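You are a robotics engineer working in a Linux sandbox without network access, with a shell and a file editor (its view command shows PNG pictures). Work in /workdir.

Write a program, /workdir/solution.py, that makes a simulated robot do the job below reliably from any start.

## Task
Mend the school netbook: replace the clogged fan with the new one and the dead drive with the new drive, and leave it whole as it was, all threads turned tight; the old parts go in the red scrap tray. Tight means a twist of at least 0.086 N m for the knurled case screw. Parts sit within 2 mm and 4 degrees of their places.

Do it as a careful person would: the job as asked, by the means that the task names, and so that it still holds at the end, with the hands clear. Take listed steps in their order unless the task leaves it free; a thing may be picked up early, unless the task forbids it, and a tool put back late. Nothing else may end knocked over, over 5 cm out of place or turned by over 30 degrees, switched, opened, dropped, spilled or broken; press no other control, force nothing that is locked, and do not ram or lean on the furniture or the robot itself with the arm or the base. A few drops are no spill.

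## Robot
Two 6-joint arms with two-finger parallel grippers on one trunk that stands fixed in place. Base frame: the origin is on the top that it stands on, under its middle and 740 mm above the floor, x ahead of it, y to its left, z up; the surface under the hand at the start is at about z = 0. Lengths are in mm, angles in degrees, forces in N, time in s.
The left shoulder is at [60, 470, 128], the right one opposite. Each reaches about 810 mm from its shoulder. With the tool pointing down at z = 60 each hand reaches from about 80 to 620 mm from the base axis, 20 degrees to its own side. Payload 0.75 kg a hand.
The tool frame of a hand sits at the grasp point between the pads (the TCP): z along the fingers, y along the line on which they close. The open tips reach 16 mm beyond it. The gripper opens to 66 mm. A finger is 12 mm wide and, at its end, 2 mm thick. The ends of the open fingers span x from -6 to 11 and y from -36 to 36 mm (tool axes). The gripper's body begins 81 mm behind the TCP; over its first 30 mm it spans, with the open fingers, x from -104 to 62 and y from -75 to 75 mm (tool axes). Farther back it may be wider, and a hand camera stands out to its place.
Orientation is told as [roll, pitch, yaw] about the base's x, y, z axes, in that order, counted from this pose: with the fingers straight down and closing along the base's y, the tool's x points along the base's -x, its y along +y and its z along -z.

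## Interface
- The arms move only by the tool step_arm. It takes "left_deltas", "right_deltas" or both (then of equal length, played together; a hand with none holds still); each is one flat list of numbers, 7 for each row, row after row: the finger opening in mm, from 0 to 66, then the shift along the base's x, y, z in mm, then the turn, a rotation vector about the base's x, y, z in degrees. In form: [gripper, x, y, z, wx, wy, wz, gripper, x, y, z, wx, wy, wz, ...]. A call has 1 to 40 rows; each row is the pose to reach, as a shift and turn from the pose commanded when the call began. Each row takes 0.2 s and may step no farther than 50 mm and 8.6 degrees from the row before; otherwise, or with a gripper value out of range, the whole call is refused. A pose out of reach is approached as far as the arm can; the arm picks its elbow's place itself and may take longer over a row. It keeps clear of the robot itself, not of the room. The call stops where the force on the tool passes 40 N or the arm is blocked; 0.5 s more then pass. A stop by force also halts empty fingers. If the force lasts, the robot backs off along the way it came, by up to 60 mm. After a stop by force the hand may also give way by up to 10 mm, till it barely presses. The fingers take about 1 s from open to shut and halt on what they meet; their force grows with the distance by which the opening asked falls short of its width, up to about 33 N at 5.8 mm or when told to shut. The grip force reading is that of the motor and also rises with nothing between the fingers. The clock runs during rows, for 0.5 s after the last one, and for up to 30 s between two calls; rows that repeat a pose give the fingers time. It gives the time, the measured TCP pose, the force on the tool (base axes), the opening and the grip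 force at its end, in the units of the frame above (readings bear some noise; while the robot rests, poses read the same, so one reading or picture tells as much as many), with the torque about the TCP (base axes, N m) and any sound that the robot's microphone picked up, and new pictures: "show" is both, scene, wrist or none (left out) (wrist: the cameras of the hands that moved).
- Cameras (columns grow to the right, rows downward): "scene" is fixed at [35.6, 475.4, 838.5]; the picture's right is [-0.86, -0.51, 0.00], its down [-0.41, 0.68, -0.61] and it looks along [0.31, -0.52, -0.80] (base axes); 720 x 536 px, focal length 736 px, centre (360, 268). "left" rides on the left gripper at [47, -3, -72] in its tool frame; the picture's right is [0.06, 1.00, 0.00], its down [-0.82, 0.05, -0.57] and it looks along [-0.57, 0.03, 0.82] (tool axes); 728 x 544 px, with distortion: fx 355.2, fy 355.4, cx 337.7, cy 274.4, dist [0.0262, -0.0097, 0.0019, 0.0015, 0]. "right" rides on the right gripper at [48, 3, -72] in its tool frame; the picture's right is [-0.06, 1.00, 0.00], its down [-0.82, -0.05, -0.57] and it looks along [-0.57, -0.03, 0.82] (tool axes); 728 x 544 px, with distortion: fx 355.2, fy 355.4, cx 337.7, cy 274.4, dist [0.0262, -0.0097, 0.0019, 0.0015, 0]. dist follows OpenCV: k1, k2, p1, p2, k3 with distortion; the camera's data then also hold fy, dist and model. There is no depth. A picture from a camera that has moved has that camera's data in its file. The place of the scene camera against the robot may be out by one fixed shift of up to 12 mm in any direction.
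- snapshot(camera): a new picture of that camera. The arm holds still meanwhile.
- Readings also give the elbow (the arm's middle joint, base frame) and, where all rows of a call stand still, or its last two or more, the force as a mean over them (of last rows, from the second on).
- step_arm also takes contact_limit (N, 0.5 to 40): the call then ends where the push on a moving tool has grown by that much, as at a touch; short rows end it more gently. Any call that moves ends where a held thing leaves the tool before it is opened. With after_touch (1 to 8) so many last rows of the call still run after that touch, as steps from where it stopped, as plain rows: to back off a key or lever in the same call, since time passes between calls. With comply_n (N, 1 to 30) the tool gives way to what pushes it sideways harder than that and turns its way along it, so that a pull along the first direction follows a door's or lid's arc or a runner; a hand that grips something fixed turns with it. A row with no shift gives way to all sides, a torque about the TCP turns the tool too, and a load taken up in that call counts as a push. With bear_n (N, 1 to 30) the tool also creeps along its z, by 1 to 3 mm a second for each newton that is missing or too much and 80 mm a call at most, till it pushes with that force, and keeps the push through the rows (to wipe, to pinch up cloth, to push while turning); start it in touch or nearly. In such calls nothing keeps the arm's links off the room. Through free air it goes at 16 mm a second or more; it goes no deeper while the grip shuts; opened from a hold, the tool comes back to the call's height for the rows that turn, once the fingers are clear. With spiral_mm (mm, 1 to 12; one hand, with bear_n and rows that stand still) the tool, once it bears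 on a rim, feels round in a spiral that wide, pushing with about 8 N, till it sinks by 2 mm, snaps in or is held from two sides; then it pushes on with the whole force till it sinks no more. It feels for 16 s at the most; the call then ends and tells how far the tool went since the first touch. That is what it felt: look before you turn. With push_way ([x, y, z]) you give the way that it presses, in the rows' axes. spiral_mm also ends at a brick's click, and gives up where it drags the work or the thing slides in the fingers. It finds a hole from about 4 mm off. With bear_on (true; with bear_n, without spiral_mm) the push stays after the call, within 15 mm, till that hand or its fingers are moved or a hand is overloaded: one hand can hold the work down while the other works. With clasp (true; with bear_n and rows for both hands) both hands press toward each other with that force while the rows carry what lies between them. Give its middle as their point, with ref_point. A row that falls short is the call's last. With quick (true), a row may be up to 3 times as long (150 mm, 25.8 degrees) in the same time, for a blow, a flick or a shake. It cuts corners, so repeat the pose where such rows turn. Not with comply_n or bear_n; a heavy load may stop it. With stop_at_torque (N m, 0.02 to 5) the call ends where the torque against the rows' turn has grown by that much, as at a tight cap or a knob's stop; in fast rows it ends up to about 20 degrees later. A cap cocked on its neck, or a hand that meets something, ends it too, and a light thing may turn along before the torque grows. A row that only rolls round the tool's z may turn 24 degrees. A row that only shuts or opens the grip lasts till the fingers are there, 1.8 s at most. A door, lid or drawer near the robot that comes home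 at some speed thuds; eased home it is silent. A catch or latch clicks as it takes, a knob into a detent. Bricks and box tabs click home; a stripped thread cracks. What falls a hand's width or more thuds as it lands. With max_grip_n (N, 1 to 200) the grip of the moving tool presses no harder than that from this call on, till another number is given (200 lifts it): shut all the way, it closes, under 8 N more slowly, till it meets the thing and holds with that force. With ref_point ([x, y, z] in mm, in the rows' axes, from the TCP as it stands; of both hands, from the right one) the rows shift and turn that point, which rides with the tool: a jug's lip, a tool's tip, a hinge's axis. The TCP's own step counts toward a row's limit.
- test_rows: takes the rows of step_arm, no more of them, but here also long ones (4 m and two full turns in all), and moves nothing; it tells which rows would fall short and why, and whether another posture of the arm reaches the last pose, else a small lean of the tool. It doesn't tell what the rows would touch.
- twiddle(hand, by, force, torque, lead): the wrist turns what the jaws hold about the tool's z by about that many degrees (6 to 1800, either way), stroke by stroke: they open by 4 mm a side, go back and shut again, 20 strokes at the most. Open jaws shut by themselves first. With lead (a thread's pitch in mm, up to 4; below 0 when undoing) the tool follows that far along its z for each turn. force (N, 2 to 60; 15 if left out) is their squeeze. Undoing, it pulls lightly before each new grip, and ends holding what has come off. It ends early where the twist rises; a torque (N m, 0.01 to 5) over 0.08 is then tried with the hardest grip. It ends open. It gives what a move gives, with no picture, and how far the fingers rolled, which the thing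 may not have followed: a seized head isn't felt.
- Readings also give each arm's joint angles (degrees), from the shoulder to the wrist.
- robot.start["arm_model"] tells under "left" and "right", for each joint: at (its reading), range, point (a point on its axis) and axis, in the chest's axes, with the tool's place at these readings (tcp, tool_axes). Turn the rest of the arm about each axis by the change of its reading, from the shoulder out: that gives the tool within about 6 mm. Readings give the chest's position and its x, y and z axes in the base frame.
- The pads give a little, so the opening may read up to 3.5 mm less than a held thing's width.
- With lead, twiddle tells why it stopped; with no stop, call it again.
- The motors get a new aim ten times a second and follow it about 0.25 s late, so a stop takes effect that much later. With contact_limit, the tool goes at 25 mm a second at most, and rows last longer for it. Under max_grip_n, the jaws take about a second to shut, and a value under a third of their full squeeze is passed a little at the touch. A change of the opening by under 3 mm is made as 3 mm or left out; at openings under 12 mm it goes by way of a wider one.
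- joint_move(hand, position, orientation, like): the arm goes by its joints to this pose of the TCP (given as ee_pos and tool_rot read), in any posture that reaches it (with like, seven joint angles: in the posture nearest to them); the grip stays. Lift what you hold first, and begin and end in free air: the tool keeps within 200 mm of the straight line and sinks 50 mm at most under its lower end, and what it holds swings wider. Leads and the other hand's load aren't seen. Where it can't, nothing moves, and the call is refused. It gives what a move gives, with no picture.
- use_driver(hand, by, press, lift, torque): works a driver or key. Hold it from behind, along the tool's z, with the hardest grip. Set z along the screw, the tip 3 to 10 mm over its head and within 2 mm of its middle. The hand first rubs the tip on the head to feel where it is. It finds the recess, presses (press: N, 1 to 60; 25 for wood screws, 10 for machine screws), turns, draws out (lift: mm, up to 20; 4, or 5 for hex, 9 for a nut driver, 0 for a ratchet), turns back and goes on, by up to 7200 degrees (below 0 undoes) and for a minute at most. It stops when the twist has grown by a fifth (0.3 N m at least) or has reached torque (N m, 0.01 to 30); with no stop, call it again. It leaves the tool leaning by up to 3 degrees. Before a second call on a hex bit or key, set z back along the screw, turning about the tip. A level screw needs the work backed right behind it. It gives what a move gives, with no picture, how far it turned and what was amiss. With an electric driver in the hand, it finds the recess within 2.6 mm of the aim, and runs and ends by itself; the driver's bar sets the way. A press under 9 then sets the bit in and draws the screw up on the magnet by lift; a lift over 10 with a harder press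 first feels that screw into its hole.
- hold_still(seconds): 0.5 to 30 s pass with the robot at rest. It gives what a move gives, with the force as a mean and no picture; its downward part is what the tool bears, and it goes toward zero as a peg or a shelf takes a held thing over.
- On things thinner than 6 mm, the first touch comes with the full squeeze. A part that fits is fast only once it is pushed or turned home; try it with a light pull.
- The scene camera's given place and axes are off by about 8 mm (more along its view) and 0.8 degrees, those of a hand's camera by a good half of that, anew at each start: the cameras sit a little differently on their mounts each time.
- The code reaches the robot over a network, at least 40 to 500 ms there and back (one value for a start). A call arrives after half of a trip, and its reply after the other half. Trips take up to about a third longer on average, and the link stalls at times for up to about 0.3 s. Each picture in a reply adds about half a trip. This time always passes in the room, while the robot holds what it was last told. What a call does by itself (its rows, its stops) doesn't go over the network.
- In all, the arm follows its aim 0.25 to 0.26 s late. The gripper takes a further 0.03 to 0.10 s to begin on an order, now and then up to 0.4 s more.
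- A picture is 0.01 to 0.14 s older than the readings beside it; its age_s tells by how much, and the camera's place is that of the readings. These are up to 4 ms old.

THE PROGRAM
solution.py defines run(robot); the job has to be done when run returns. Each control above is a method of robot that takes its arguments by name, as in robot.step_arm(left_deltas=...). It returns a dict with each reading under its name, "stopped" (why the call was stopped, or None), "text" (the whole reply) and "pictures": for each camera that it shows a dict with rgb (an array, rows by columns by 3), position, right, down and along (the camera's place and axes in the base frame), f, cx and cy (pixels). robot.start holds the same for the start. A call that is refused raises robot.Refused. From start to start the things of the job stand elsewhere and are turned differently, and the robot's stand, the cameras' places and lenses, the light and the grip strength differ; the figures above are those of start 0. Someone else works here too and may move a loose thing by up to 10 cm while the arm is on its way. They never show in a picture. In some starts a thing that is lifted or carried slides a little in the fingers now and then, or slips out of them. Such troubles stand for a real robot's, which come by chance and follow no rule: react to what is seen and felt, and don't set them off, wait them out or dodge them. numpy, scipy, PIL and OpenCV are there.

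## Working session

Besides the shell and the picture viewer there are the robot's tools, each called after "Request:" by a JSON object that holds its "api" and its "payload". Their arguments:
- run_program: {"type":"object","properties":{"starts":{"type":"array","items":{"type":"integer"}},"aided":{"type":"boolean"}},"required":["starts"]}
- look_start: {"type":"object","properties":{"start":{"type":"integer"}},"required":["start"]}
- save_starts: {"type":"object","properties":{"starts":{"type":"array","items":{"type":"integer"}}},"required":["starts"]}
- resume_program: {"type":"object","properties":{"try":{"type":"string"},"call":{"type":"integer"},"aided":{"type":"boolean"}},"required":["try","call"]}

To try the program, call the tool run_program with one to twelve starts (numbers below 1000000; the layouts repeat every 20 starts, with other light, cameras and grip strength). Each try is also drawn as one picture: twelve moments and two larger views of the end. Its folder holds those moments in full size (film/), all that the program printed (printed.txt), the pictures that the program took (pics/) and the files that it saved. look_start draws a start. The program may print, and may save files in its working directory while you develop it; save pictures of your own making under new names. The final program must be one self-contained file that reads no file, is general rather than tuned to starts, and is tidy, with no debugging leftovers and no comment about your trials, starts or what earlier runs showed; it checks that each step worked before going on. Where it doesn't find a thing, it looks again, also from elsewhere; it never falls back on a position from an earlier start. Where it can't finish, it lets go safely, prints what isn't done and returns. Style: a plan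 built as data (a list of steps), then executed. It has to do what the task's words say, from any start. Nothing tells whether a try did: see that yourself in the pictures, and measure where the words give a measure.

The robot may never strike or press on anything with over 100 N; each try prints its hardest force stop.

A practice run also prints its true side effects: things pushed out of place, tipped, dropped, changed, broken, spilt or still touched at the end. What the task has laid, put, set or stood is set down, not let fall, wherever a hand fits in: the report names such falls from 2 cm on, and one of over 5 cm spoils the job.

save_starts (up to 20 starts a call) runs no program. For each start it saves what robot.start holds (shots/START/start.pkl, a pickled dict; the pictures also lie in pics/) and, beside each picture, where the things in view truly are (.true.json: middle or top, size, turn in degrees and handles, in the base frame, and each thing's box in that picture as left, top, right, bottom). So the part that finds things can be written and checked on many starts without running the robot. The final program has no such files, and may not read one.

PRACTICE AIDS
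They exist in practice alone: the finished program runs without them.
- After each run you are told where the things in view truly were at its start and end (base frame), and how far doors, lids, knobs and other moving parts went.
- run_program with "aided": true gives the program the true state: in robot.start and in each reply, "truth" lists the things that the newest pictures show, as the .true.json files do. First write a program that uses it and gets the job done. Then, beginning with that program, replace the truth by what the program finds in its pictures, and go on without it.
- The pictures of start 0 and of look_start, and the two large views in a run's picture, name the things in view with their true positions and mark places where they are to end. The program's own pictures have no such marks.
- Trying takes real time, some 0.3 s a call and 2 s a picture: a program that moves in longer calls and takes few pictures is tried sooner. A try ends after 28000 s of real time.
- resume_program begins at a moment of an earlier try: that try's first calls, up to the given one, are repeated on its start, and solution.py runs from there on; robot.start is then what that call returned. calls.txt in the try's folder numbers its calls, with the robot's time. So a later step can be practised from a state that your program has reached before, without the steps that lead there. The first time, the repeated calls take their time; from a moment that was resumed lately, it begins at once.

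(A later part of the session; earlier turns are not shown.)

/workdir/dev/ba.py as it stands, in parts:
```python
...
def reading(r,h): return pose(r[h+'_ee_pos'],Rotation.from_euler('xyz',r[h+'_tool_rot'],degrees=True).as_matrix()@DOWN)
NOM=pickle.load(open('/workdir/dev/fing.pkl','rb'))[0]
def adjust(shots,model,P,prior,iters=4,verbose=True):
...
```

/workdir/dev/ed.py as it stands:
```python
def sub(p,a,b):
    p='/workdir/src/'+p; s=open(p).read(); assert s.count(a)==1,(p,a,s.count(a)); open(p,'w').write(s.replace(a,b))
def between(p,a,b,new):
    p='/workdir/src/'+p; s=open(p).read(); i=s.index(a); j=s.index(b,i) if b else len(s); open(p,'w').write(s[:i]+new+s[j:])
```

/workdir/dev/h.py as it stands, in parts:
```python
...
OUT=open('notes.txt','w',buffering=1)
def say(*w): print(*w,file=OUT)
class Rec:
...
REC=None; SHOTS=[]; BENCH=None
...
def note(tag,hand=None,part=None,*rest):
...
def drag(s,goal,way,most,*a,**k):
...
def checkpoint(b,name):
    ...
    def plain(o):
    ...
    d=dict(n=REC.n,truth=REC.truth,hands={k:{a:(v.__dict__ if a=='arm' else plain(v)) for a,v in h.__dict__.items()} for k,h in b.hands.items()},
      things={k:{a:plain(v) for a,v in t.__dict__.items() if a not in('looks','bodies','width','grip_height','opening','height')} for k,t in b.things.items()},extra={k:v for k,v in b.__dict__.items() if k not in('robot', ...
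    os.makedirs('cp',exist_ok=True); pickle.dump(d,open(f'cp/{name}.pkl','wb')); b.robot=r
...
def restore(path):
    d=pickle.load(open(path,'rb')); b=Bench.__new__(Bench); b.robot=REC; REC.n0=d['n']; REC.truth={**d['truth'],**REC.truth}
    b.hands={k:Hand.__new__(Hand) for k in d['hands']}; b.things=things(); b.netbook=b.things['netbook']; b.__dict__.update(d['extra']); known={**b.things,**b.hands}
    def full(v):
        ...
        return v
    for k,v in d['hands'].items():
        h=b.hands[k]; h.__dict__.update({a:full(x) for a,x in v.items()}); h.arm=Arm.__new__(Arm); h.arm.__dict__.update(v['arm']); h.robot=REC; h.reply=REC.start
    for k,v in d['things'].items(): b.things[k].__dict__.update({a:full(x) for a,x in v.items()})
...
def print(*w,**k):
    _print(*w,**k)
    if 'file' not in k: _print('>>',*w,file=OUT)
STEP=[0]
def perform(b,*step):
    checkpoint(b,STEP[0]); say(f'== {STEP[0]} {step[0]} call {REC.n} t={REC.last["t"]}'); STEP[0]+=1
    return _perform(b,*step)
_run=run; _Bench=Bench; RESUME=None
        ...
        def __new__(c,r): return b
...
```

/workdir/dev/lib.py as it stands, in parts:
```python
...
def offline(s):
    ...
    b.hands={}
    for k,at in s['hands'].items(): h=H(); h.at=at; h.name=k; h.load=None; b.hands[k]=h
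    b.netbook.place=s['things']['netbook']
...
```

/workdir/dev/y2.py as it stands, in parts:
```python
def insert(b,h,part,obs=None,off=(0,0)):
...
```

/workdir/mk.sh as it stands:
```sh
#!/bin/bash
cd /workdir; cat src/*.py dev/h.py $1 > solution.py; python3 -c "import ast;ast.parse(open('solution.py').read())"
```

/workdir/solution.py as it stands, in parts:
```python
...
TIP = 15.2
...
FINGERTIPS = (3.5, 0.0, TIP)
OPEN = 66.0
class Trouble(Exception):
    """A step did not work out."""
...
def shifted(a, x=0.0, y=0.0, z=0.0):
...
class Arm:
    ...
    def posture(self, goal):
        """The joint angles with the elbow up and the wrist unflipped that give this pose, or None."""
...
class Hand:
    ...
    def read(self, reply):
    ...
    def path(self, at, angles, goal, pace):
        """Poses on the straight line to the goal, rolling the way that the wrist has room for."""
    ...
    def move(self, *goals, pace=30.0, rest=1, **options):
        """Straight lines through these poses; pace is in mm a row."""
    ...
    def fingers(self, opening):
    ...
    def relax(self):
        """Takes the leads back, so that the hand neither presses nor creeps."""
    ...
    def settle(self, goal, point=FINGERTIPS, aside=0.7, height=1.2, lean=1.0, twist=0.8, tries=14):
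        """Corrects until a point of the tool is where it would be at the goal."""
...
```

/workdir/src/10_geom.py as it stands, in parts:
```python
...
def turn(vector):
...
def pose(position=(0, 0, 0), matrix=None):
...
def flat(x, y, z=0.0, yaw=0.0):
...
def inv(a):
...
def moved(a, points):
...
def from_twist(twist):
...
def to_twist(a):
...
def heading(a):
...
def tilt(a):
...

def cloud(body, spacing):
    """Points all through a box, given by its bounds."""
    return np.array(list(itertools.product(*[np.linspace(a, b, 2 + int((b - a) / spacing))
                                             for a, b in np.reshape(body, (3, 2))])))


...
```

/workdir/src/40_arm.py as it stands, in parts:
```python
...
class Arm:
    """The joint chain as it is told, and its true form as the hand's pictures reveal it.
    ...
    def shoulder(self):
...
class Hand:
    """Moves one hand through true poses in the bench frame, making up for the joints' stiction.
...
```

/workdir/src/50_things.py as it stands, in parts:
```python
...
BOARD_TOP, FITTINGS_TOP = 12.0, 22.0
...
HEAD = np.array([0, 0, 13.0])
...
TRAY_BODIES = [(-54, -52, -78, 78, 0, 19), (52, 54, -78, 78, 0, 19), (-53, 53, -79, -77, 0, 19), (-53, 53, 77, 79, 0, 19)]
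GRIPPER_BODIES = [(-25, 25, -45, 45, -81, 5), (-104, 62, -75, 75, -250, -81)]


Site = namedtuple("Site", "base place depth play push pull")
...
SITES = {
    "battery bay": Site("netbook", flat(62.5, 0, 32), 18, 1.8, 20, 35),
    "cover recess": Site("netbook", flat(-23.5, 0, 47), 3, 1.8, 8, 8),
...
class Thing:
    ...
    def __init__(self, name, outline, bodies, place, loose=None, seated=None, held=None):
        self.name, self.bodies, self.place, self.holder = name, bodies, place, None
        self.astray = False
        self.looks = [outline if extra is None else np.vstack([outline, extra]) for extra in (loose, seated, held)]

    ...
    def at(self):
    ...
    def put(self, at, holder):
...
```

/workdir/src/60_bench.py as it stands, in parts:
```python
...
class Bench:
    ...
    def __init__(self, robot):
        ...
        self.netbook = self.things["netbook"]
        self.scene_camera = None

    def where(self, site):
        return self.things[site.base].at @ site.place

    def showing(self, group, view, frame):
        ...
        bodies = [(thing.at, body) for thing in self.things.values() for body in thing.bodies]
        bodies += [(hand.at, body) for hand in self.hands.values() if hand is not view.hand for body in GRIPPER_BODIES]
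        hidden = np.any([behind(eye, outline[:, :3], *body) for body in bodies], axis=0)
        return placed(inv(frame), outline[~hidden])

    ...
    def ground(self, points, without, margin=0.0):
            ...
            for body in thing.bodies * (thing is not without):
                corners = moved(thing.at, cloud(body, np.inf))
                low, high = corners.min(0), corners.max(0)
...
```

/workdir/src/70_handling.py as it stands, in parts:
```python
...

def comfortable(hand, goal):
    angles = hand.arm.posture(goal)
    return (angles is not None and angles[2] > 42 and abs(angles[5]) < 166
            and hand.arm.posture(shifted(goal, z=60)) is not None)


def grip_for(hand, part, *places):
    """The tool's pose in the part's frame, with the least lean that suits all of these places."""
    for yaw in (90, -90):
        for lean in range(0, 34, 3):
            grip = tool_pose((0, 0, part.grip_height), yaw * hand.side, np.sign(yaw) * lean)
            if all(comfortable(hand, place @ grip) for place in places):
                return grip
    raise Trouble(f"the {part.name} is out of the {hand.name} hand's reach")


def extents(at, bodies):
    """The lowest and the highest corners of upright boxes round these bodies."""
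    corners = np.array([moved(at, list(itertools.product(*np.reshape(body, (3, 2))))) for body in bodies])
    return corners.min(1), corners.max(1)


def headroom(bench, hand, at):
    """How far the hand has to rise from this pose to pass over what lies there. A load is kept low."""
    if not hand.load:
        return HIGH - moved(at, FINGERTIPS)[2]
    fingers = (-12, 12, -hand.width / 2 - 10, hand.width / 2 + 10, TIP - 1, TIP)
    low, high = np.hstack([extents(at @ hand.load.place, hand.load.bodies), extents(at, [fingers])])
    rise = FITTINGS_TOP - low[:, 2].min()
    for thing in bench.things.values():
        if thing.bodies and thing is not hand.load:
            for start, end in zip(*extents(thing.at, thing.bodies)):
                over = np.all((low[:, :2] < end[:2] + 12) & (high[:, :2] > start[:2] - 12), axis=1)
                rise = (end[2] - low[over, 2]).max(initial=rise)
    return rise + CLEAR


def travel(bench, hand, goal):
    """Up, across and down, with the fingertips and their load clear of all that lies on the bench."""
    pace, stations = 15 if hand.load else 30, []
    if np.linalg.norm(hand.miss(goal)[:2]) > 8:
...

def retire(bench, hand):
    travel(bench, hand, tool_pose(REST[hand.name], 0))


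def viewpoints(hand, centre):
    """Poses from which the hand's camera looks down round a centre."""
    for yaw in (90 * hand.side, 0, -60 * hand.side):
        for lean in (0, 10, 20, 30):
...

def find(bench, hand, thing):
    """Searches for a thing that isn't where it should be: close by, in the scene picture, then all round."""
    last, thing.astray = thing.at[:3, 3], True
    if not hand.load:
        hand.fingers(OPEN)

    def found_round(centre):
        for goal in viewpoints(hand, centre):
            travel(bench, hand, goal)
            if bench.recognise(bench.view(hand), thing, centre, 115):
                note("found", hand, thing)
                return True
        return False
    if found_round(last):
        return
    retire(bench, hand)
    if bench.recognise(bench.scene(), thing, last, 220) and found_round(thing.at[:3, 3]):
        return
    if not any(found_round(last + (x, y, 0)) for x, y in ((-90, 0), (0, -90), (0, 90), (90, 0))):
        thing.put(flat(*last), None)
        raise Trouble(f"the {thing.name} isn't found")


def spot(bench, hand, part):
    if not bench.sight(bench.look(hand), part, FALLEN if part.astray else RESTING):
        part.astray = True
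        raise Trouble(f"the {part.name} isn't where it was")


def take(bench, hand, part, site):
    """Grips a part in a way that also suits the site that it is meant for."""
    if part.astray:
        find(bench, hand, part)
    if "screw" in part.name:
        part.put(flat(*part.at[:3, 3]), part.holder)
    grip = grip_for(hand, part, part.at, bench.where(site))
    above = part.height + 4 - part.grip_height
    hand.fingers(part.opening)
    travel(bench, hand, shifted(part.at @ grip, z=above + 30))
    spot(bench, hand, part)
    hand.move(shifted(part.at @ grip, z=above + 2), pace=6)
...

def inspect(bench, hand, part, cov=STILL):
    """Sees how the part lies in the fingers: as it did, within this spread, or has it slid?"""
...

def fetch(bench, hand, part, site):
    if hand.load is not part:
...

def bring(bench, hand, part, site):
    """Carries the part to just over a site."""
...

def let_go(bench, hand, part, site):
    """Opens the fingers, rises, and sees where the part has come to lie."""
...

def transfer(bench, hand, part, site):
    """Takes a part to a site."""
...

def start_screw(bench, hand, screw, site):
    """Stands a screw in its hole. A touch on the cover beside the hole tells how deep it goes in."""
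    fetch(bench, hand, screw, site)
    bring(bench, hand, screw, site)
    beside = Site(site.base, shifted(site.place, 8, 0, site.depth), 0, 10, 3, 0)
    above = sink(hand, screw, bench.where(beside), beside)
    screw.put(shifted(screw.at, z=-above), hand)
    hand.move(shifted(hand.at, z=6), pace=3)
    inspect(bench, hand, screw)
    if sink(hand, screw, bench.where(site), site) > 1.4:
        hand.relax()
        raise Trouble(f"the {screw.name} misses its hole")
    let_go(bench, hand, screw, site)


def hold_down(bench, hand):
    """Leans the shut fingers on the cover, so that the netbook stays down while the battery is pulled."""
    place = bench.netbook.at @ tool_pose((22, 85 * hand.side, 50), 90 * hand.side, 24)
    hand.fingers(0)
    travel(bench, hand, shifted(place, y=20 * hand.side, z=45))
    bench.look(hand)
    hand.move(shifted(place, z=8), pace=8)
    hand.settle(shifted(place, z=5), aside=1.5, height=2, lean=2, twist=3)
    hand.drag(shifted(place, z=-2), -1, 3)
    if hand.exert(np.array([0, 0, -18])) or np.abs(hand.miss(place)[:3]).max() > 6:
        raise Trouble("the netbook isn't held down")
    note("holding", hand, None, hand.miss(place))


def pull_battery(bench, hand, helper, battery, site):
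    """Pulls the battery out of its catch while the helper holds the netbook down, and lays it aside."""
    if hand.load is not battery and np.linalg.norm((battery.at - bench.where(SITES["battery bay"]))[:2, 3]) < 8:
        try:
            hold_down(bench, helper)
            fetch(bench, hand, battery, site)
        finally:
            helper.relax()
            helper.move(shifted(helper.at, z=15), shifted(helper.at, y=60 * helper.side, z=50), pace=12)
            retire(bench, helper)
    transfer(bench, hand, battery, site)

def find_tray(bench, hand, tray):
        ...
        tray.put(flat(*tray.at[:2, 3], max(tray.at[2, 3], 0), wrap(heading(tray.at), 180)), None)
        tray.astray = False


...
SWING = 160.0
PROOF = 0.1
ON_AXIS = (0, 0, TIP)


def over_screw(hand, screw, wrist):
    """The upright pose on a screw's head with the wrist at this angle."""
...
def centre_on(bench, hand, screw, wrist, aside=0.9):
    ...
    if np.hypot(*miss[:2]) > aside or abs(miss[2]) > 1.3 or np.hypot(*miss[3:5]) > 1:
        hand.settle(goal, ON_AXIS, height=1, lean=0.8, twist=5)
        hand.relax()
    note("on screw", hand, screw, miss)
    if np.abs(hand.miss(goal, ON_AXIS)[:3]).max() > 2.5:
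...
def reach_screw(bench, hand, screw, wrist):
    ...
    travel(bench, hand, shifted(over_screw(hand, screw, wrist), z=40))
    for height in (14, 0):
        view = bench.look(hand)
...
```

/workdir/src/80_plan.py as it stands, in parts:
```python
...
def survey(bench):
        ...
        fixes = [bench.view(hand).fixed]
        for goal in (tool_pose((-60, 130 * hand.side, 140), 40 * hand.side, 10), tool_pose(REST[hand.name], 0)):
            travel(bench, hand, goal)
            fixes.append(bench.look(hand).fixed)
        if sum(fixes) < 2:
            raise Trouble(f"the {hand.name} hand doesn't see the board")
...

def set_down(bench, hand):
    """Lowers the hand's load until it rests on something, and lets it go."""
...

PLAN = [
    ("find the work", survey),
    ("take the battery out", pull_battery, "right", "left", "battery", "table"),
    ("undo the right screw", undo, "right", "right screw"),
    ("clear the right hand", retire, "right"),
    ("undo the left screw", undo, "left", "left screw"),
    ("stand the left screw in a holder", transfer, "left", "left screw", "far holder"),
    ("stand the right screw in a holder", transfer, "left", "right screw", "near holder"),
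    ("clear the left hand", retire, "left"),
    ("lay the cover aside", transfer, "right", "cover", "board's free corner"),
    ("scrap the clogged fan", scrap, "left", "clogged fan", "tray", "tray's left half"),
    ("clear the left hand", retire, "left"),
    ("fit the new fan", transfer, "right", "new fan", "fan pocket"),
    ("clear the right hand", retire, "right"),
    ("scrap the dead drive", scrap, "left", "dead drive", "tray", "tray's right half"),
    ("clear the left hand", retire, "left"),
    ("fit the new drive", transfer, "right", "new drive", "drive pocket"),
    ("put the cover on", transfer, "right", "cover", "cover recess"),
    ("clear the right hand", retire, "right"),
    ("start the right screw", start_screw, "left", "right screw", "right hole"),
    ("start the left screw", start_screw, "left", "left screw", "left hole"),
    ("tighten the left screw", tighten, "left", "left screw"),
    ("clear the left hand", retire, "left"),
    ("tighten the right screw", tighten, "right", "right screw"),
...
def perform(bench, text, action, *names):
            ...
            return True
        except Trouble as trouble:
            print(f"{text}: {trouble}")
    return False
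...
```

```bash
cd /workdir && cat > /tmp/e1.py <<'E'
import sys; sys.path.insert(0,'/workdir/dev')
from ed import *
sub('50_things.py','''GRIPPER_BODIES = [(-25, 25, -45, 45, -81, 5), (-104, 62, -75, 75, -250, -81)]
''','''GRIPPER_BODIES = [(-30, 25, -48, 48, -81, -15), (30, 72, -25, 25, -81, -60), (-104, 62, -75, 75, -200, -81)]


def gripper_bodies(width):
    half = width / 2
    return [(-2, 9, -half - 4, half + 4, 5, TIP), (-12, 15, -half - 13, half + 13, -15, 5), *GRIPPER_BODIES]
''')
sub('60_bench.py','''        bodies += [(hand.at, body) for hand in self.hands.values() if hand is not view.hand for body in GRIPPER_BODIES]
''','''        bodies += [(hand.at, body) for hand in self.hands.values() if hand is not view.hand
                   for body in gripper_bodies(hand.width)]
''')
sub('60_bench.py','''        self.scene_camera = None

''','''        self.scene_camera = None
        self.working = None

''')
sub('10_geom.py','''def cloud(body, spacing):
    """Points all through a box, given by its bounds."""
    return np.array(list(itertools.product(*[np.linspace(a, b, 2 + int((b - a) / spacing))
                                             for a, b in np.reshape(body, (3, 2))])))
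''','''def cloud(bodies, spacing):
    """Points all through some boxes, each given by its bounds."""
    grids = [np.meshgrid(*[np.linspace(a, b, 2 + int((b - a) / spacing)) for a, b in np.reshape(body, (3, 2))])
             for body in bodies]
    return np.vstack([np.reshape(grid, (3, -1)).T for grid in grids])
''')
sub('60_bench.py','cloud(body, np.inf)','cloud([body], np.inf)')
sub('50_things.py','''        self.astray = False
''','''        self.astray, self.doubt = False, RESTING
''')
between('70_handling.py','def comfortable(','def retire(','''def comfortable(hand, goal):
    """Whether the arm takes this pose with a well bent elbow and clear of its joints' ends, and can rise from it."""
    angles = hand.arm.posture(goal)
    return (angles is not None and angles[2] > 54 - (180 - tilt(goal)) / 3
            and np.all((angles > hand.arm.limits[:, 0] + 9) & (angles < hand.arm.limits[:, 1] - 9))
            and hand.arm.posture(shifted(goal, z=60)) is not None)


def grip_for(hand, part, *places):
    """The tool's pose in the part's frame, with the least lean that suits all of these places."""
    for yaw in (90, -90):
        for lean in range(0, 34, 3):
            grip = tool_pose((0, 0, part.grip_height), yaw * hand.side, np.sign(yaw) * lean)
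            if all(comfortable(hand, place @ grip) for place in places):
                return grip
    raise Trouble(f"the {part.name} is out of the {hand.name} hand's reach")


def headroom(bench, hand, at):
    """How far the hand has to rise from this pose to pass over what lies there. A load is kept low."""
    if not hand.load:
        return HIGH - moved(at, FINGERTIPS)[2]
    points = moved(at, np.vstack([cloud(gripper_bodies(hand.width), 22), moved(hand.load.place, cloud(hand.load.bodies, 22))]))
    return (np.maximum(bench.ground(points, hand.load, 12), FITTINGS_TOP) - points[:, 2]).max() + CLEAR


def pass_over(bench, hand, goal):
    """Up, across and down, with the fingertips and their load clear of all that lies on the bench."""
    pace, stations = 15 if hand.load else 30, []
    if np.linalg.norm(hand.miss(goal)[:2]) > 8:
        stations = np.array([hand.at, *hand.path(hand.at, hand.angles, goal, 0.68 * pace)])
        heights = stations[:, 2, 3] + [max(0, headroom(bench, hand, at)) for at in stations]
        apart = np.linalg.norm(stations[:, None, :2, 3] - stations[None, :, :2, 3], axis=2)
        stations[:, 2, 3] = (heights - apart).max(1)
    if hand.move(*stations, goal, pace=pace, rest=2):
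        raise Trouble(f"the {hand.name} hand met something on its way")


def travel(bench, hand, goal):
    """Takes a hand to a pose over the work, once the other hand has made way."""
    if bench.working not in (None, hand):
        retire(bench, bench.working)
    bench.working = hand
    pass_over(bench, hand, goal)


''')
between('70_handling.py','def retire(','def viewpoints(','''def retire(bench, hand):
    pass_over(bench, hand, tool_pose(REST[hand.name], 0))
    if bench.working is hand:
        bench.working = None


''')
between('70_handling.py','def find(','def inspect(','''def find(bench, hand, thing):
    """Searches for a thing that isn't where it should be: close by, in the scene picture, then all round."""
    last, thing.astray = thing.at[:3, 3], True
    hands = sorted((each for each in bench.hands.values() if not each.load), key=lambda each: each is not hand)

    def found_round(centre):
        for looker, goal in [(each, goal) for each in hands for goal in viewpoints(each, centre)][:3]:
            looker.fingers(OPEN)
            travel(bench, looker, goal)
            if bench.recognise(bench.view(looker), thing, centre, 115):
                note("found", looker, thing)
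                return True
        return False

    def found_in_scene():
        for each in hands:
            retire(bench, each)
        return bench.recognise(bench.scene(), thing, last, 220) and found_round(thing.at[:3, 3])

    if not (found_round(last) or found_in_scene()
            or any(found_round(last + (x, y, 0)) for x, y in ((-110, 0), (0, -110), (0, 110), (110, 0)))):
        thing.put(flat(*last), None)
        raise Trouble(f"the {thing.name} isn't found")
    thing.astray, thing.doubt = False, FALLEN


def spot(bench, hand, part):
    if not bench.sight(bench.look(hand), part, part.doubt):
        part.astray = True
        raise Trouble(f"the {part.name} isn't where it was")


def grasp(bench, hand, part, grip):
    """Brings the open fingers down round a part, to this pose in its frame, and shuts them."""
    above = part.top - moved(part.at @ grip, FINGERTIPS)[2]
    hand.fingers(part.opening)
    travel(bench, hand, shifted(part.at @ grip, z=above + 32))
    spot(bench, hand, part)
    hand.move(shifted(part.at @ grip, z=above + 8), pace=6)
    spot(bench, hand, part)
    hand.settle(shifted(part.at @ grip, z=above + 1.5), aside=1, height=2)
    hand.move(shifted(part.at @ grip, z=2.5), pace=4)
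    spot(bench, hand, part)
    hand.settle(part.at @ grip, height=0.9)
    miss = hand.miss(part.at @ grip)
    if np.abs(miss).max() > 2.5:
        raise Trouble(f"the fingers don't get round the {part.name}")
    hand.fingers(0)
    if abs(hand.width - part.width + 0.5) > 2.5:
        hand.fingers(part.opening)
        raise Trouble(f"the {part.name} isn't between the fingers")
    askew = to_twist(grip @ inv(hand.at) @ part.at)
    part.place = inv(grip) @ from_twist(askew * (0, 1, 1, 1, 0, 0))
    part.holder, hand.load = hand, part
    note("gripped", hand, part, miss, askew)


def lift_out(bench, hand, part):
    """Draws the gripped part straight up, out of its site."""
    begin = hand.at
    goal = shifted(begin, z=max(part.site.depth + 3, 9))
    hand.drag(goal, 1, part.site.pull)
    note("lifted", hand, part, hand.miss(goal))
    if hand.miss(goal)[2] > 3:
        hand.drag(begin, -1, part.site.push)
        let_go(bench, hand, part, part.site)
        raise Trouble(f"the {part.name} doesn't come out")
    inspect(bench, hand, part, GRIPPED)


''')
between('70_handling.py','def fetch(','def bring(','''def locate(bench, hand, part):
    """Finds a part if it has gone astray. A screw that has fallen over is stood up again."""
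    for _ in range(4):
        if part.astray:
            find(bench, hand, part)
        if not isinstance(part, Screw) or tilt(part.at) < 15:
            return
        turn_over(bench, part)
    raise Trouble(f"the {part.name} doesn't stand up")


def fetch(bench, hand, part, site):
    """Takes a part up, with a grip that also suits the site that it is meant for."""
    if hand.load is part:
        return
    locate(bench, hand, part)
    if isinstance(part, Screw):
        part.put(flat(*part.at[:3, 3]), part.holder)
    grasp(bench, hand, part, grip_for(hand, part, part.at, bench.where(site)))
    if isinstance(part, Screw):
        hand.move(part.at @ flat(0, 0, 0, 15) @ inv(part.place))
    lift_out(bench, hand, part)


''')
between('70_handling.py','def let_go(','def transfer(','''def release(hand):
    """Opens the fingers and rises from the load, whose place is in doubt until it is seen."""
    part, hand.load = hand.load, None
    hand.relax()
    part.put(part.at, None)
    part.astray = True
    hand.fingers(part.opening)
    hand.move(shifted(hand.at, z=28), pace=5)


def set_down(bench, hand):
    """Lowers the hand's load until it rests on something, and lets it go."""
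    if hand.load:
        hand.drag(shifted(hand.at, z=-hand.load.at[2, 3] - 3), -1, 4)
        release(hand)


def let_go(bench, hand, part, site):
    """Releases a part at a site and sees that it lies there as it should."""
    release(hand)
    part.site = site
    part.put(bench.where(site), bench.netbook if site.base == "netbook" else None)
    seen = bench.sight(bench.look(hand), part, LET_GO)
    off = to_twist(inv(bench.where(site)) @ part.at)
    note("let go", hand, part, seen, off)
    if not seen or np.hypot(*off[:2]) > site.play or off[2] > 2.5 or np.linalg.norm(off[3:5]) > 3:
        raise Trouble(f"the {part.name} doesn't lie as it should")
    part.astray, part.doubt = False, RESTING


''')
between('70_handling.py','def start_screw(','def hold_down(','')
sub('70_handling.py','''        raise Trouble("the netbook isn't held down")
''','''        raise Trouble("the netbook isn't held down")
    bench.working = None
''')
sub('70_handling.py','''    if hand.load is not battery and np''','''    locate(bench, hand, battery)
    if hand.load is not battery and np''')
sub('70_handling.py','''        tray.astray = False
''','')
sub('70_handling.py','''        hand.settle(goal, ON_AXIS, height=1, lean=0.8, twist=5)
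        hand.relax()
''','''        hand.settle(goal, ON_AXIS, height=1, lean=0.8, twist=5)
''')
sub('70_handling.py','for height in (14, 0):','for height in (16, 3):')
sub('70_handling.py','''def over_screw(''','''def start_screw(bench, hand, screw, site):
    """Stands a screw in its hole. A touch on the cover beside the hole tells how deep it goes in."""
    fetch(bench, hand, screw, site)
    bring(bench, hand, screw, site)
    beside = Site(site.base, shifted(site.place, 8, 0, site.depth), 0, 10, 3, 0)
    above = sink(hand, screw, bench.where(beside), beside)
    screw.put(shifted(screw.at, z=-above), hand)
    hand.move(shifted(hand.at, z=6), pace=3)
    inspect(bench, hand, screw)
    if sink(hand, screw, bench.where(site), site) > 1.4:
        hand.relax()
        raise Trouble(f"the {screw.name} misses its hole")
    let_go(bench, hand, screw, site)


def has_room(bench, hand, goal, screw):
    """Whether the hand, open round a screw, can take this pose without touching anything else."""
    points = moved(goal, cloud(gripper_bodies(screw.opening), 10))
    return np.all(points[:, 2] > bench.ground(points, screw, 1.5) + 1) and comfortable(hand, goal)


def fallen_grips(bench, screw):
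    """The grips across the head of a fallen screw, those that lean most toward its cap first."""
    angle, (x, y, _) = tilt(screw.at), screw.at[:3, 2]
    for lean, side, hand in itertools.product((STEEPEST, 25, 15, 0), (-90, 90), bench.hands.values()):
        for yaw in range(0, 360, 30) if angle > 150 else [np.degrees(np.arctan2(x, -y))]:
            lying = tipped(moved(screw.at, HEAD), yaw, angle)
            slant = max(angle - lean, angle / 2)
            grip = pose(HEAD, turn((-slant, 0, 0))) @ tool_pose((0, 0, -2.5), side)
            if not hand.load and has_room(bench, hand, lying @ grip, screw):
                yield hand, lying, grip, slant


def in_holder(screw, slant):
    """The sites in its holder for a screw gripped at this slant; from them it drops upright."""
    angle = max(slant - STEEPEST, 0)
    stance = pose((0, 0, 2.5 + angle / 10), turn((angle, 0, 0))) @ pose((0, 0, -2.5))
    return [screw.stand._replace(place=screw.stand.place @ flat(0, 0, 0, yaw) @ stance)
            for yaw in (270, 240, 300, 210, 330, 180, 0) if angle < 25]


def on_table(screw, slant):
    """The sites on the table for a screw gripped at this slant; at them it lies with its cap toward the left arm."""
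    site, angle = SITES["middle of the table"], max(slant - STEEPEST, min(tilt(screw.at), 90))
    height = 8.8 * np.sin(np.radians(angle)) + 4.5 * abs(np.cos(np.radians(angle)))
    return [site._replace(place=site.place @ tipped((0, 0, height), yaw, angle))
            for yaw in (180, 150, 210, 120) if angle < 115]


def turn_over(bench, screw):
    """Stands a fallen screw in its holder or, where no wrist can turn it that far, lays it down handier."""
    grips = list(fallen_grips(bench, screw))
    for sites, (hand, lying, grip, slant) in itertools.product((in_holder, on_table), grips):
        for site in sites(screw, slant):
            if has_room(bench, hand, bench.where(site) @ grip, screw):
                note("turn over", hand, screw, sites.__name__, round(tilt(lying)), round(slant), to_twist(grip), to_twist(site.place))
                screw.put(lying, None)
                grasp(bench, hand, screw, grip)
                try:
                    hand.move(shifted(hand.at, z=12), pace=4)
                    inspect(bench, hand, screw, SLID)
                    bring(bench, hand, screw, site)
                    if sink(hand, screw, bench.where(site), site) < 3:
                        release(hand)
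                finally:
                    set_down(bench, hand)
                return
    screw.astray = True
    raise Trouble(f"no hand gets at the fallen {screw.name}")


def over_screw(''')
sub('70_handling.py','''PROOF = 0.1
''','''PROOF = 0.1
STEEPEST = 34.0
''')
between('80_plan.py','def set_down(','PLAN = [','')
sub('80_plan.py','''        for goal in (tool_pose((-60, 130 * hand.side, 140), 40 * hand.side, 10), tool_pose(REST[hand.name], 0)):
            travel(bench, hand, goal)
            fixes.append(bench.look(hand).fixed)
''','''        travel(bench, hand, tool_pose((-60, 130 * hand.side, 140), 40 * hand.side, 10))
        fixes.append(bench.look(hand).fixed)
        retire(bench, hand)
        fixes.append(bench.look(hand).fixed)
''')
between('80_plan.py','PLAN = [','GIVE_UP','''PLAN = [
    ("find the work", survey),
    ("take the battery out", pull_battery, "right", "left", "battery", "table"),
    ("undo the right screw", undo, "right", "right screw"),
    ("undo the left screw", undo, "left", "left screw"),
    ("stand the left screw in a holder", transfer, "left", "left screw", "far holder"),
    ("stand the right screw in a holder", transfer, "left", "right screw", "near holder"),
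    ("lay the cover aside", transfer, "right", "cover", "board's free corner"),
    ("scrap the clogged fan", scrap, "left", "clogged fan", "tray", "tray's left half"),
    ("fit the new fan", transfer, "right", "new fan", "fan pocket"),
    ("scrap the dead drive", scrap, "left", "dead drive", "tray", "tray's right half"),
    ("fit the new drive", transfer, "right", "new drive", "drive pocket"),
    ("put the cover on", transfer, "right", "cover", "cover recess"),
    ("start the right screw", start_screw, "left", "right screw", "right hole"),
    ("start the left screw", start_screw, "left", "left screw", "left hole"),
    ("tighten the left screw", tighten, "left", "left screw"),
    ("tighten the right screw", tighten, "right", "right screw"),
    ("put the battery in", transfer, "right", "battery", "battery bay"),
    ("check the netbook", check, "right", "battery", "cover"),
    ("check the tray", check, "left", "dead drive", "clogged fan"),
    ("clear the left hand", retire, "left"),
]
''')
sub('80_plan.py','''        except Trouble as trouble:
''','''        except Exception as trouble:
''')
s=open('/workdir/dev/h.py').read()
s=s.replace("extra={k:v for k,v","extra={k:plain(v) for k,v").replace("b.__dict__.update(d['extra']); known={**b.things,**b.hands}","known={**b.things,**b.hands}; b.working=None")
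s=s.replace("    for k,v in d['hands'].items():\n        h=b.hands[k]","    b.__dict__.update({a:full(x) for a,x in d['extra'].items()})\n    for k,v in d['hands'].items():\n        h=b.hands[k]")
s=s.replace("""    if 'file' not in k: _print('>>',*w,file=OUT)
""","""    if 'file' not in k:
        _print('>>',*w,file=OUT); e=sys.exc_info()[1]
        if e is not None and not isinstance(e,Trouble):
            import traceback; traceback.print_exc(file=OUT); traceback.print_exc(file=sys.stdout)
""")
open('/workdir/dev/h.py','w').write(s)
s=open('/workdir/dev/lib.py').read()
s=s.replace("h.load=None; b.hands","h.load=None; h.width=66; b.hands")
open('/workdir/dev/lib.py','w').write(s)
E
python3 /tmp/e1.py && ./mk.sh dev/none.py && python3 -m pyflakes solution.py 2>&1 | head
```

```text
python3.13: No module named pyflakes
```

```bash
cd /workdir && python3 - <<'E'
import sys; sys.path.insert(0,'/workdir/dev')
from ed import *
sub('70_handling.py','(STEEPEST, 25, 15, 0), (-90, 90)','(STEEPEST, 25, 15, 0), (90, -90)')
sub('70_handling.py','(270, 240, 300, 210, 330, 180, 0)','(90, 120, 60, 150, 180, 0, 330)')
E
cat > dev/off.py <<'E'
import os,time; os.environ['PARTS']='10,20,30,40,50,60,70,80'
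import lib
from lib import *
def note(*a): pass
lib.note=note
def load(path):
    d=pickle.load(open('/workdir/runs/'+path,'rb')); b=Bench.__new__(Bench); b.robot=None
    b.hands={k:Hand.__new__(Hand) for k in d['hands']}; b.things=things(); b.netbook=b.things['netbook']; known={**b.things,**b.hands}; b.working=None
    def full(v):
        if isinstance(v,tuple) and len(v)==2 and isinstance(v[0],str): return known[v[1]] if v[0]=='ref' else Site(*v[1])
        return v
    b.__dict__.update({a:full(x) for a,x in d['extra'].items()})
    for k,v in d['hands'].items():
        h=b.hands[k]; h.__dict__.update({a:full(x) for a,x in v.items()}); h.arm=Arm.__new__(Arm); h.arm.__dict__.update(v['arm'])
    for k,v in d['things'].items(): b.things[k].__dict__.update({a:full(x) for a,x in v.items()})
    return b
E
cat > dev/t8.py <<'E'
from off import *
import collections
for run in ('026_start1','026_start3','026_start4','026_start7','026_start9','026_start10','025_start0'):
    try: b=load(run+'/cp/3.pkl')
    except Exception as e: print(run,e); continue
    out=[]
    for h,p,a,c in [('right','battery','battery bay','table'),('left','left screw','left hole','far holder'),('left','right screw','right hole','near holder'),('right','cover','cover recess',"board's free corner"),('left','clogged fan','fan pocket',"tray's left half"),('right','new fan','fan pedestal','fan pocket'),('left','dead drive','drive pocket',"tray's right half"),('right','new drive','drive pedestal','drive pocket')]:
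        h=b.hands[h]
        try:
            g=grip_for(h,b.things[p],b.where(SITES[a]),b.where(SITES[c])); an=[h.arm.posture(b.where(SITES[s])@g) for s in (a,c)]
            out.append(f'{180-tilt(g):.0f}/{heading(g):.0f}/e{min(x[2] for x in an):.0f}')
        except Trouble: out.append('FAIL')
    print(run,b.hands['left'].arm.shoulder.round(),*out)
E
python3 dev/t8.py
```

```text
026_start1 [-242.  465.   79.] 6/90/e57 0/-90/e102 12/-90/e53 0/90/e67 0/-90/e86 6/90/e58 0/-90/e58 0/90/e79
026_start3 [-277.  512.   80.] 3/90/e56 0/-90/e87 24/-90/e46 0/90/e73 0/-90/e66 0/90/e58 12/-90/e50 0/90/e84
026_start4 [-288.  515.   79.] 3/90/e58 0/-90/e85 27/-90/e48 0/90/e75 0/-90/e63 0/90/e59 15/-90/e52 0/90/e85
026_start7 [-280.  518.   81.] 3/90/e56 0/-90/e84 27/-90/e48 0/90/e73 0/-90/e63 0/90/e58 15/-90/e51 0/90/e84
026_start9 [-289.  515.   80.] 0/90/e59 0/-90/e85 27/-90/e48 0/90/e77 0/-90/e63 0/90/e63 15/-90/e52 0/90/e88
026_start10 [-292.  515.   80.] 3/90/e58 0/-90/e84 27/-90/e47 0/90/e74 0/-90/e62 0/90/e59 15/-90/e50 0/90/e85
025_start0 [Errno 2] No such file or directory: '/workdir/runs/025_start0/cp/3.pkl'
```

```bash
cd /workdir && python3 - <<'E'
import sys; sys.path.insert(0,'/workdir/dev')
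from ed import *
between('70_handling.py','def turn_over(','def over_screw(','''def righting(bench, screw):
    """The best way to a fallen screw's holder or, where no wrist can turn it that far, to a handier place."""
    grips = list(fallen_grips(bench, screw))
    for sites, (hand, lying, grip, slant) in itertools.product((in_holder, on_table), grips):
        for site in sites(screw, slant):
            if has_room(bench, hand, bench.where(site) @ grip, screw):
                return hand, lying, grip, site
    screw.astray = True
    raise Trouble(f"no hand gets at the fallen {screw.name}")


def turn_over(bench, screw):
    hand, lying, grip, site = righting(bench, screw)
    note("turn over", hand, screw, round(tilt(lying)), to_twist(grip), to_twist(site.place))
    screw.put(lying, None)
    grasp(bench, hand, screw, grip)
    try:
        hand.move(shifted(hand.at, z=12), pace=4)
        inspect(bench, hand, screw, SLID)
        bring(bench, hand, screw, site)
        if sink(hand, screw, bench.where(site), site) < 3:
            release(hand)
    finally:
        set_down(bench, hand)


''')
E
cat > dev/t9.py <<'E'
from off import *
import collections
rng=np.random.default_rng(0)
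for run in ('026_start1','026_start4'):
    b=load(run+'/cp/7.pkl'); s=b.things['right screw']; C=collections.Counter(); t0=time.time()
    for k in range(70):
        xy=np.array([-80+rng.normal()*25,rng.uniform(-130,200)]); ang,h=[(180,5.3),(90,8.8),(90,8.8),(50,9.8)][k%4]
        pts=np.array([[*(xy+d),0] for d in ((0,0),(9,0),(-9,0),(0,9),(0,-9))]); g=b.ground(pts,s)
        if np.ptp(g)>4: continue
        yaw=rng.uniform(0,360); s.put(tipped((*xy,g.max()+h+.4),yaw,ang),None); seq=[]
        for _ in range(4):
            try: hand,lying,grip,site=righting(b,s)
            except Trouble: seq.append('X'); print('  none',xy.round(),g.max().round(),ang,round(yaw),seq); break
            seq.append(hand.name[0]+site.base[0])
            if site.base=='board': break
            at=b.where(site); s.put(tipped(moved(at,HEAD),np.degrees(np.arctan2(at[0,2],-at[1,2])),min(90,tilt(at))),None)
        C[ang,' '.join(seq)]+=1
    print(run,sorted(C.items()),time.time()-t0)
E
python3 dev/t9.py
```

```text
  none [-77. -41.] 50.0 180 15 ['X']
  none [-79. 153.] 12.0 180 12 ['X']
  none [-111.  -72.] 12.0 90 311 ['X']
  none [-71.  73.] 50.0 180 138 ['X']
  none [-71.  30.] 50.0 180 320 ['X']
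  none [-42.  66.] 50.0 90 122 ['X']
  none [-73. 164.] 12.0 50 82 ['X']
  none [ -31. -102.] 50.0 180 300 ['X']
  none [-110. -113.] 12.0 180 146 ['X']
  none [-109. -100.] 12.0 90 209 ['X']
  none [-47. -10.] 50.0 50 38 ['X']
  none [-79. 176.] 12.0 180 159 ['X']
  none [-79.  34.] 50.0 180 191 ['X']
  none [-107.  105.] 12.0 90 336 ['X']
  none [-115.  135.] 12.0 180 332 ['X']
  none [-116.  163.] 12.0 180 81 ['X']
  none [-116.   63.] 12.0 90 199 ['X']
  none [-80. 186.] 12.0 180 133 ['X']
  none [-70. 141.] 12.0 50 150 ['X']
  none [-128. -127.] 12.0 180 131 ['X']
  none [-117. -110.] 12.0 50 137 ['X']
  none [-110.   31.] 12.0 180 352 ['X']
  none [-53. 160.] 12.0 180 292 ['X']
  none [-65.   1.] 50.0 180 328 ['X']
  none [-113.   59.] 12.0 50 2 ['X']
  none [-87. 193.] 12.0 180 212 ['X']
026_start1 [((50, 'X'), 5), ((50, 'lb'), 9), ((90, 'X'), 5), ((90, 'lb'), 14), ((90, 'lt lb'), 7), ((90, 'rb'), 4), ((180, 'X'), 16), ((180, 'lt lb'), 1)] 32.09278655052185
  none [-65. -66.] 50.0 180 208 ['X']
  none [-112.  110.] 12.0 50 32 ['X']
  none [-77. 158.] 12.0 180 170 ['X']
  none [-130.  -76.] 12.0 180 243 ['X']
  none [-117.  137.] 12.0 180 176 ['X']
  none [-111.  -70.] 12.0 90 347 ['X']
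  none [-109.   69.] 12.0 50 236 ['X']
  none [ -59. -108.] 50.0 180 301 ['X']
  none [-107.    4.] 12.0 180 0 ['X']
  none [-61. 151.] 12.0 90 50 ['X']
  none [-115.  141.] 12.0 90 353 ['X']
  none [ -77. -106.] 50.0 180 171 ['X']
  none [-109.  -90.] 12.0 90 336 ['X']
  none [-61. 142.] 12.0 50 323 ['X']
  none [ -87. -117.] 50.0 180 256 ['X']
  none [-59. 143.] 12.0 90 192 ['X']
  none [-84.  64.] 50.0 180 46 ['X']
  none [-49.  56.] 50.0 90 174 ['X']
  none [-87.  54.] 50.0 180 80 ['X']
  none [-107. -106.] 12.0 50 89 ['X']
  none [-116.  100.] 12.0 90 49 ['X']
  none [-118.  -51.] 12.0 180 296 ['X']
  none [-60.  42.] 50.0 180 154 ['X']
  none [-95. 151.] 12.0 90 296 ['X']
  none [-117.  146.] 12.0 180 273 ['X']
026_start4 [((50, 'X'), 4), ((50, 'lb'), 4), ((50, 'rb'), 6), ((90, 'X'), 8), ((90, 'lb'), 8), ((90, 'lt lb'), 3), ((90, 'rb'), 5), ((180, 'X'), 13)] 25.80302596092224
```

```bash
cd /workdir && python3 - <<'E'
import sys; sys.path.insert(0,'/workdir/dev')
from ed import *
sub('70_handling.py','(STEEPEST, 25, 15, 0), (90, -90)','(STEEPEST, 25, 15, 0, -20), (90, -90)')
sub('70_handling.py','tool_pose((0, 0, -2.5), side)','tool_pose((0, 0, -0.7 if angle > 150 else -2.5), side)')
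E
python3 dev/t9.py | grep -v none
cat > dev/drop.py <<'E'


ARM={}; RNG=None
_step=Hand.step
def step(s,rows,**o):
    global RNG
    rows=np.array(rows,float).reshape(-1,7)
    if RNG is None: RNG=np.random.default_rng(int(abs(REC.start['left_ee_pos'][0]*1000))+SEED)
    if s.load and ARM.get(s.load.name,0)>0 and np.linalg.norm(rows[-1,1:3])>45 and not INSIDE[0]:
        ARM[s.load.name]-=1
        k=int(RNG.integers(2,len(rows)-1)); rows=rows[:k+2].copy(); rows[k:,0]=min(66,s.load.width+8); part,s.load=s.load,None
        _step(s,rows,**o); s.lead=np.zeros(6); part.put(part.at,None); part.astray=True
        say('DROP',part.name,part.at[:3,3]); s.robot.hold_still(seconds=1.5)
        raise Trouble('dropped on purpose')
    return _step(s,rows,**o)
Hand.step=step; INSIDE=[0]; SEED=0
_turn_over=turn_over
def turn_over(*a):
    INSIDE[0]+=1
    try: _turn_over(*a)
    finally: INSIDE[0]-=1
def arm(name):
    def f(b): ARM[name]=1
    return ('arm '+name,f)
def forward(b,hand,screw,site,hole):
    fetch(b,hand,screw,hole); bring(b,hand,screw,hole); ARM[screw.name]=ARM.get('next',0); ARM['next']=0
    transfer(b,hand,screw,site)
def again(name,site,hole):
    def f(b): ARM['next']=1
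    def g(b):
        s=b.things[name]
        if ARM['next']: forward(b,b.hands['left'],s,SITES[site],SITES[hole])
        else: transfer(b,b.hands['left'],s,SITES[site])
    return [('arm',f),('drop again '+name,g)]
E
cat dev/drop.py > dev/d1.py; cat >> dev/d1.py <<'E'
PLAN=[PLAN[0],PLAN[2],arm('right screw'),PLAN[5]]+again('right screw','near holder','right hole')*3
E
./mk.sh dev/d1.py
```

```text
026_start1 [((50, 'X'), 5), ((50, 'lb'), 9), ((90, 'X'), 5), ((90, 'lb'), 14), ((90, 'lt lb'), 7), ((90, 'rb'), 4), ((180, 'lt lb'), 17)] 46.74105191230774
026_start4 [((50, 'X'), 4), ((50, 'lb'), 4), ((50, 'rb'), 6), ((90, 'X'), 8), ((90, 'lb'), 8), ((90, 'lt lb'), 3), ((90, 'rb'), 5), ((180, 'lt lb'), 12), ((180, 'rt lb'), 1)] 35.91760540008545
```

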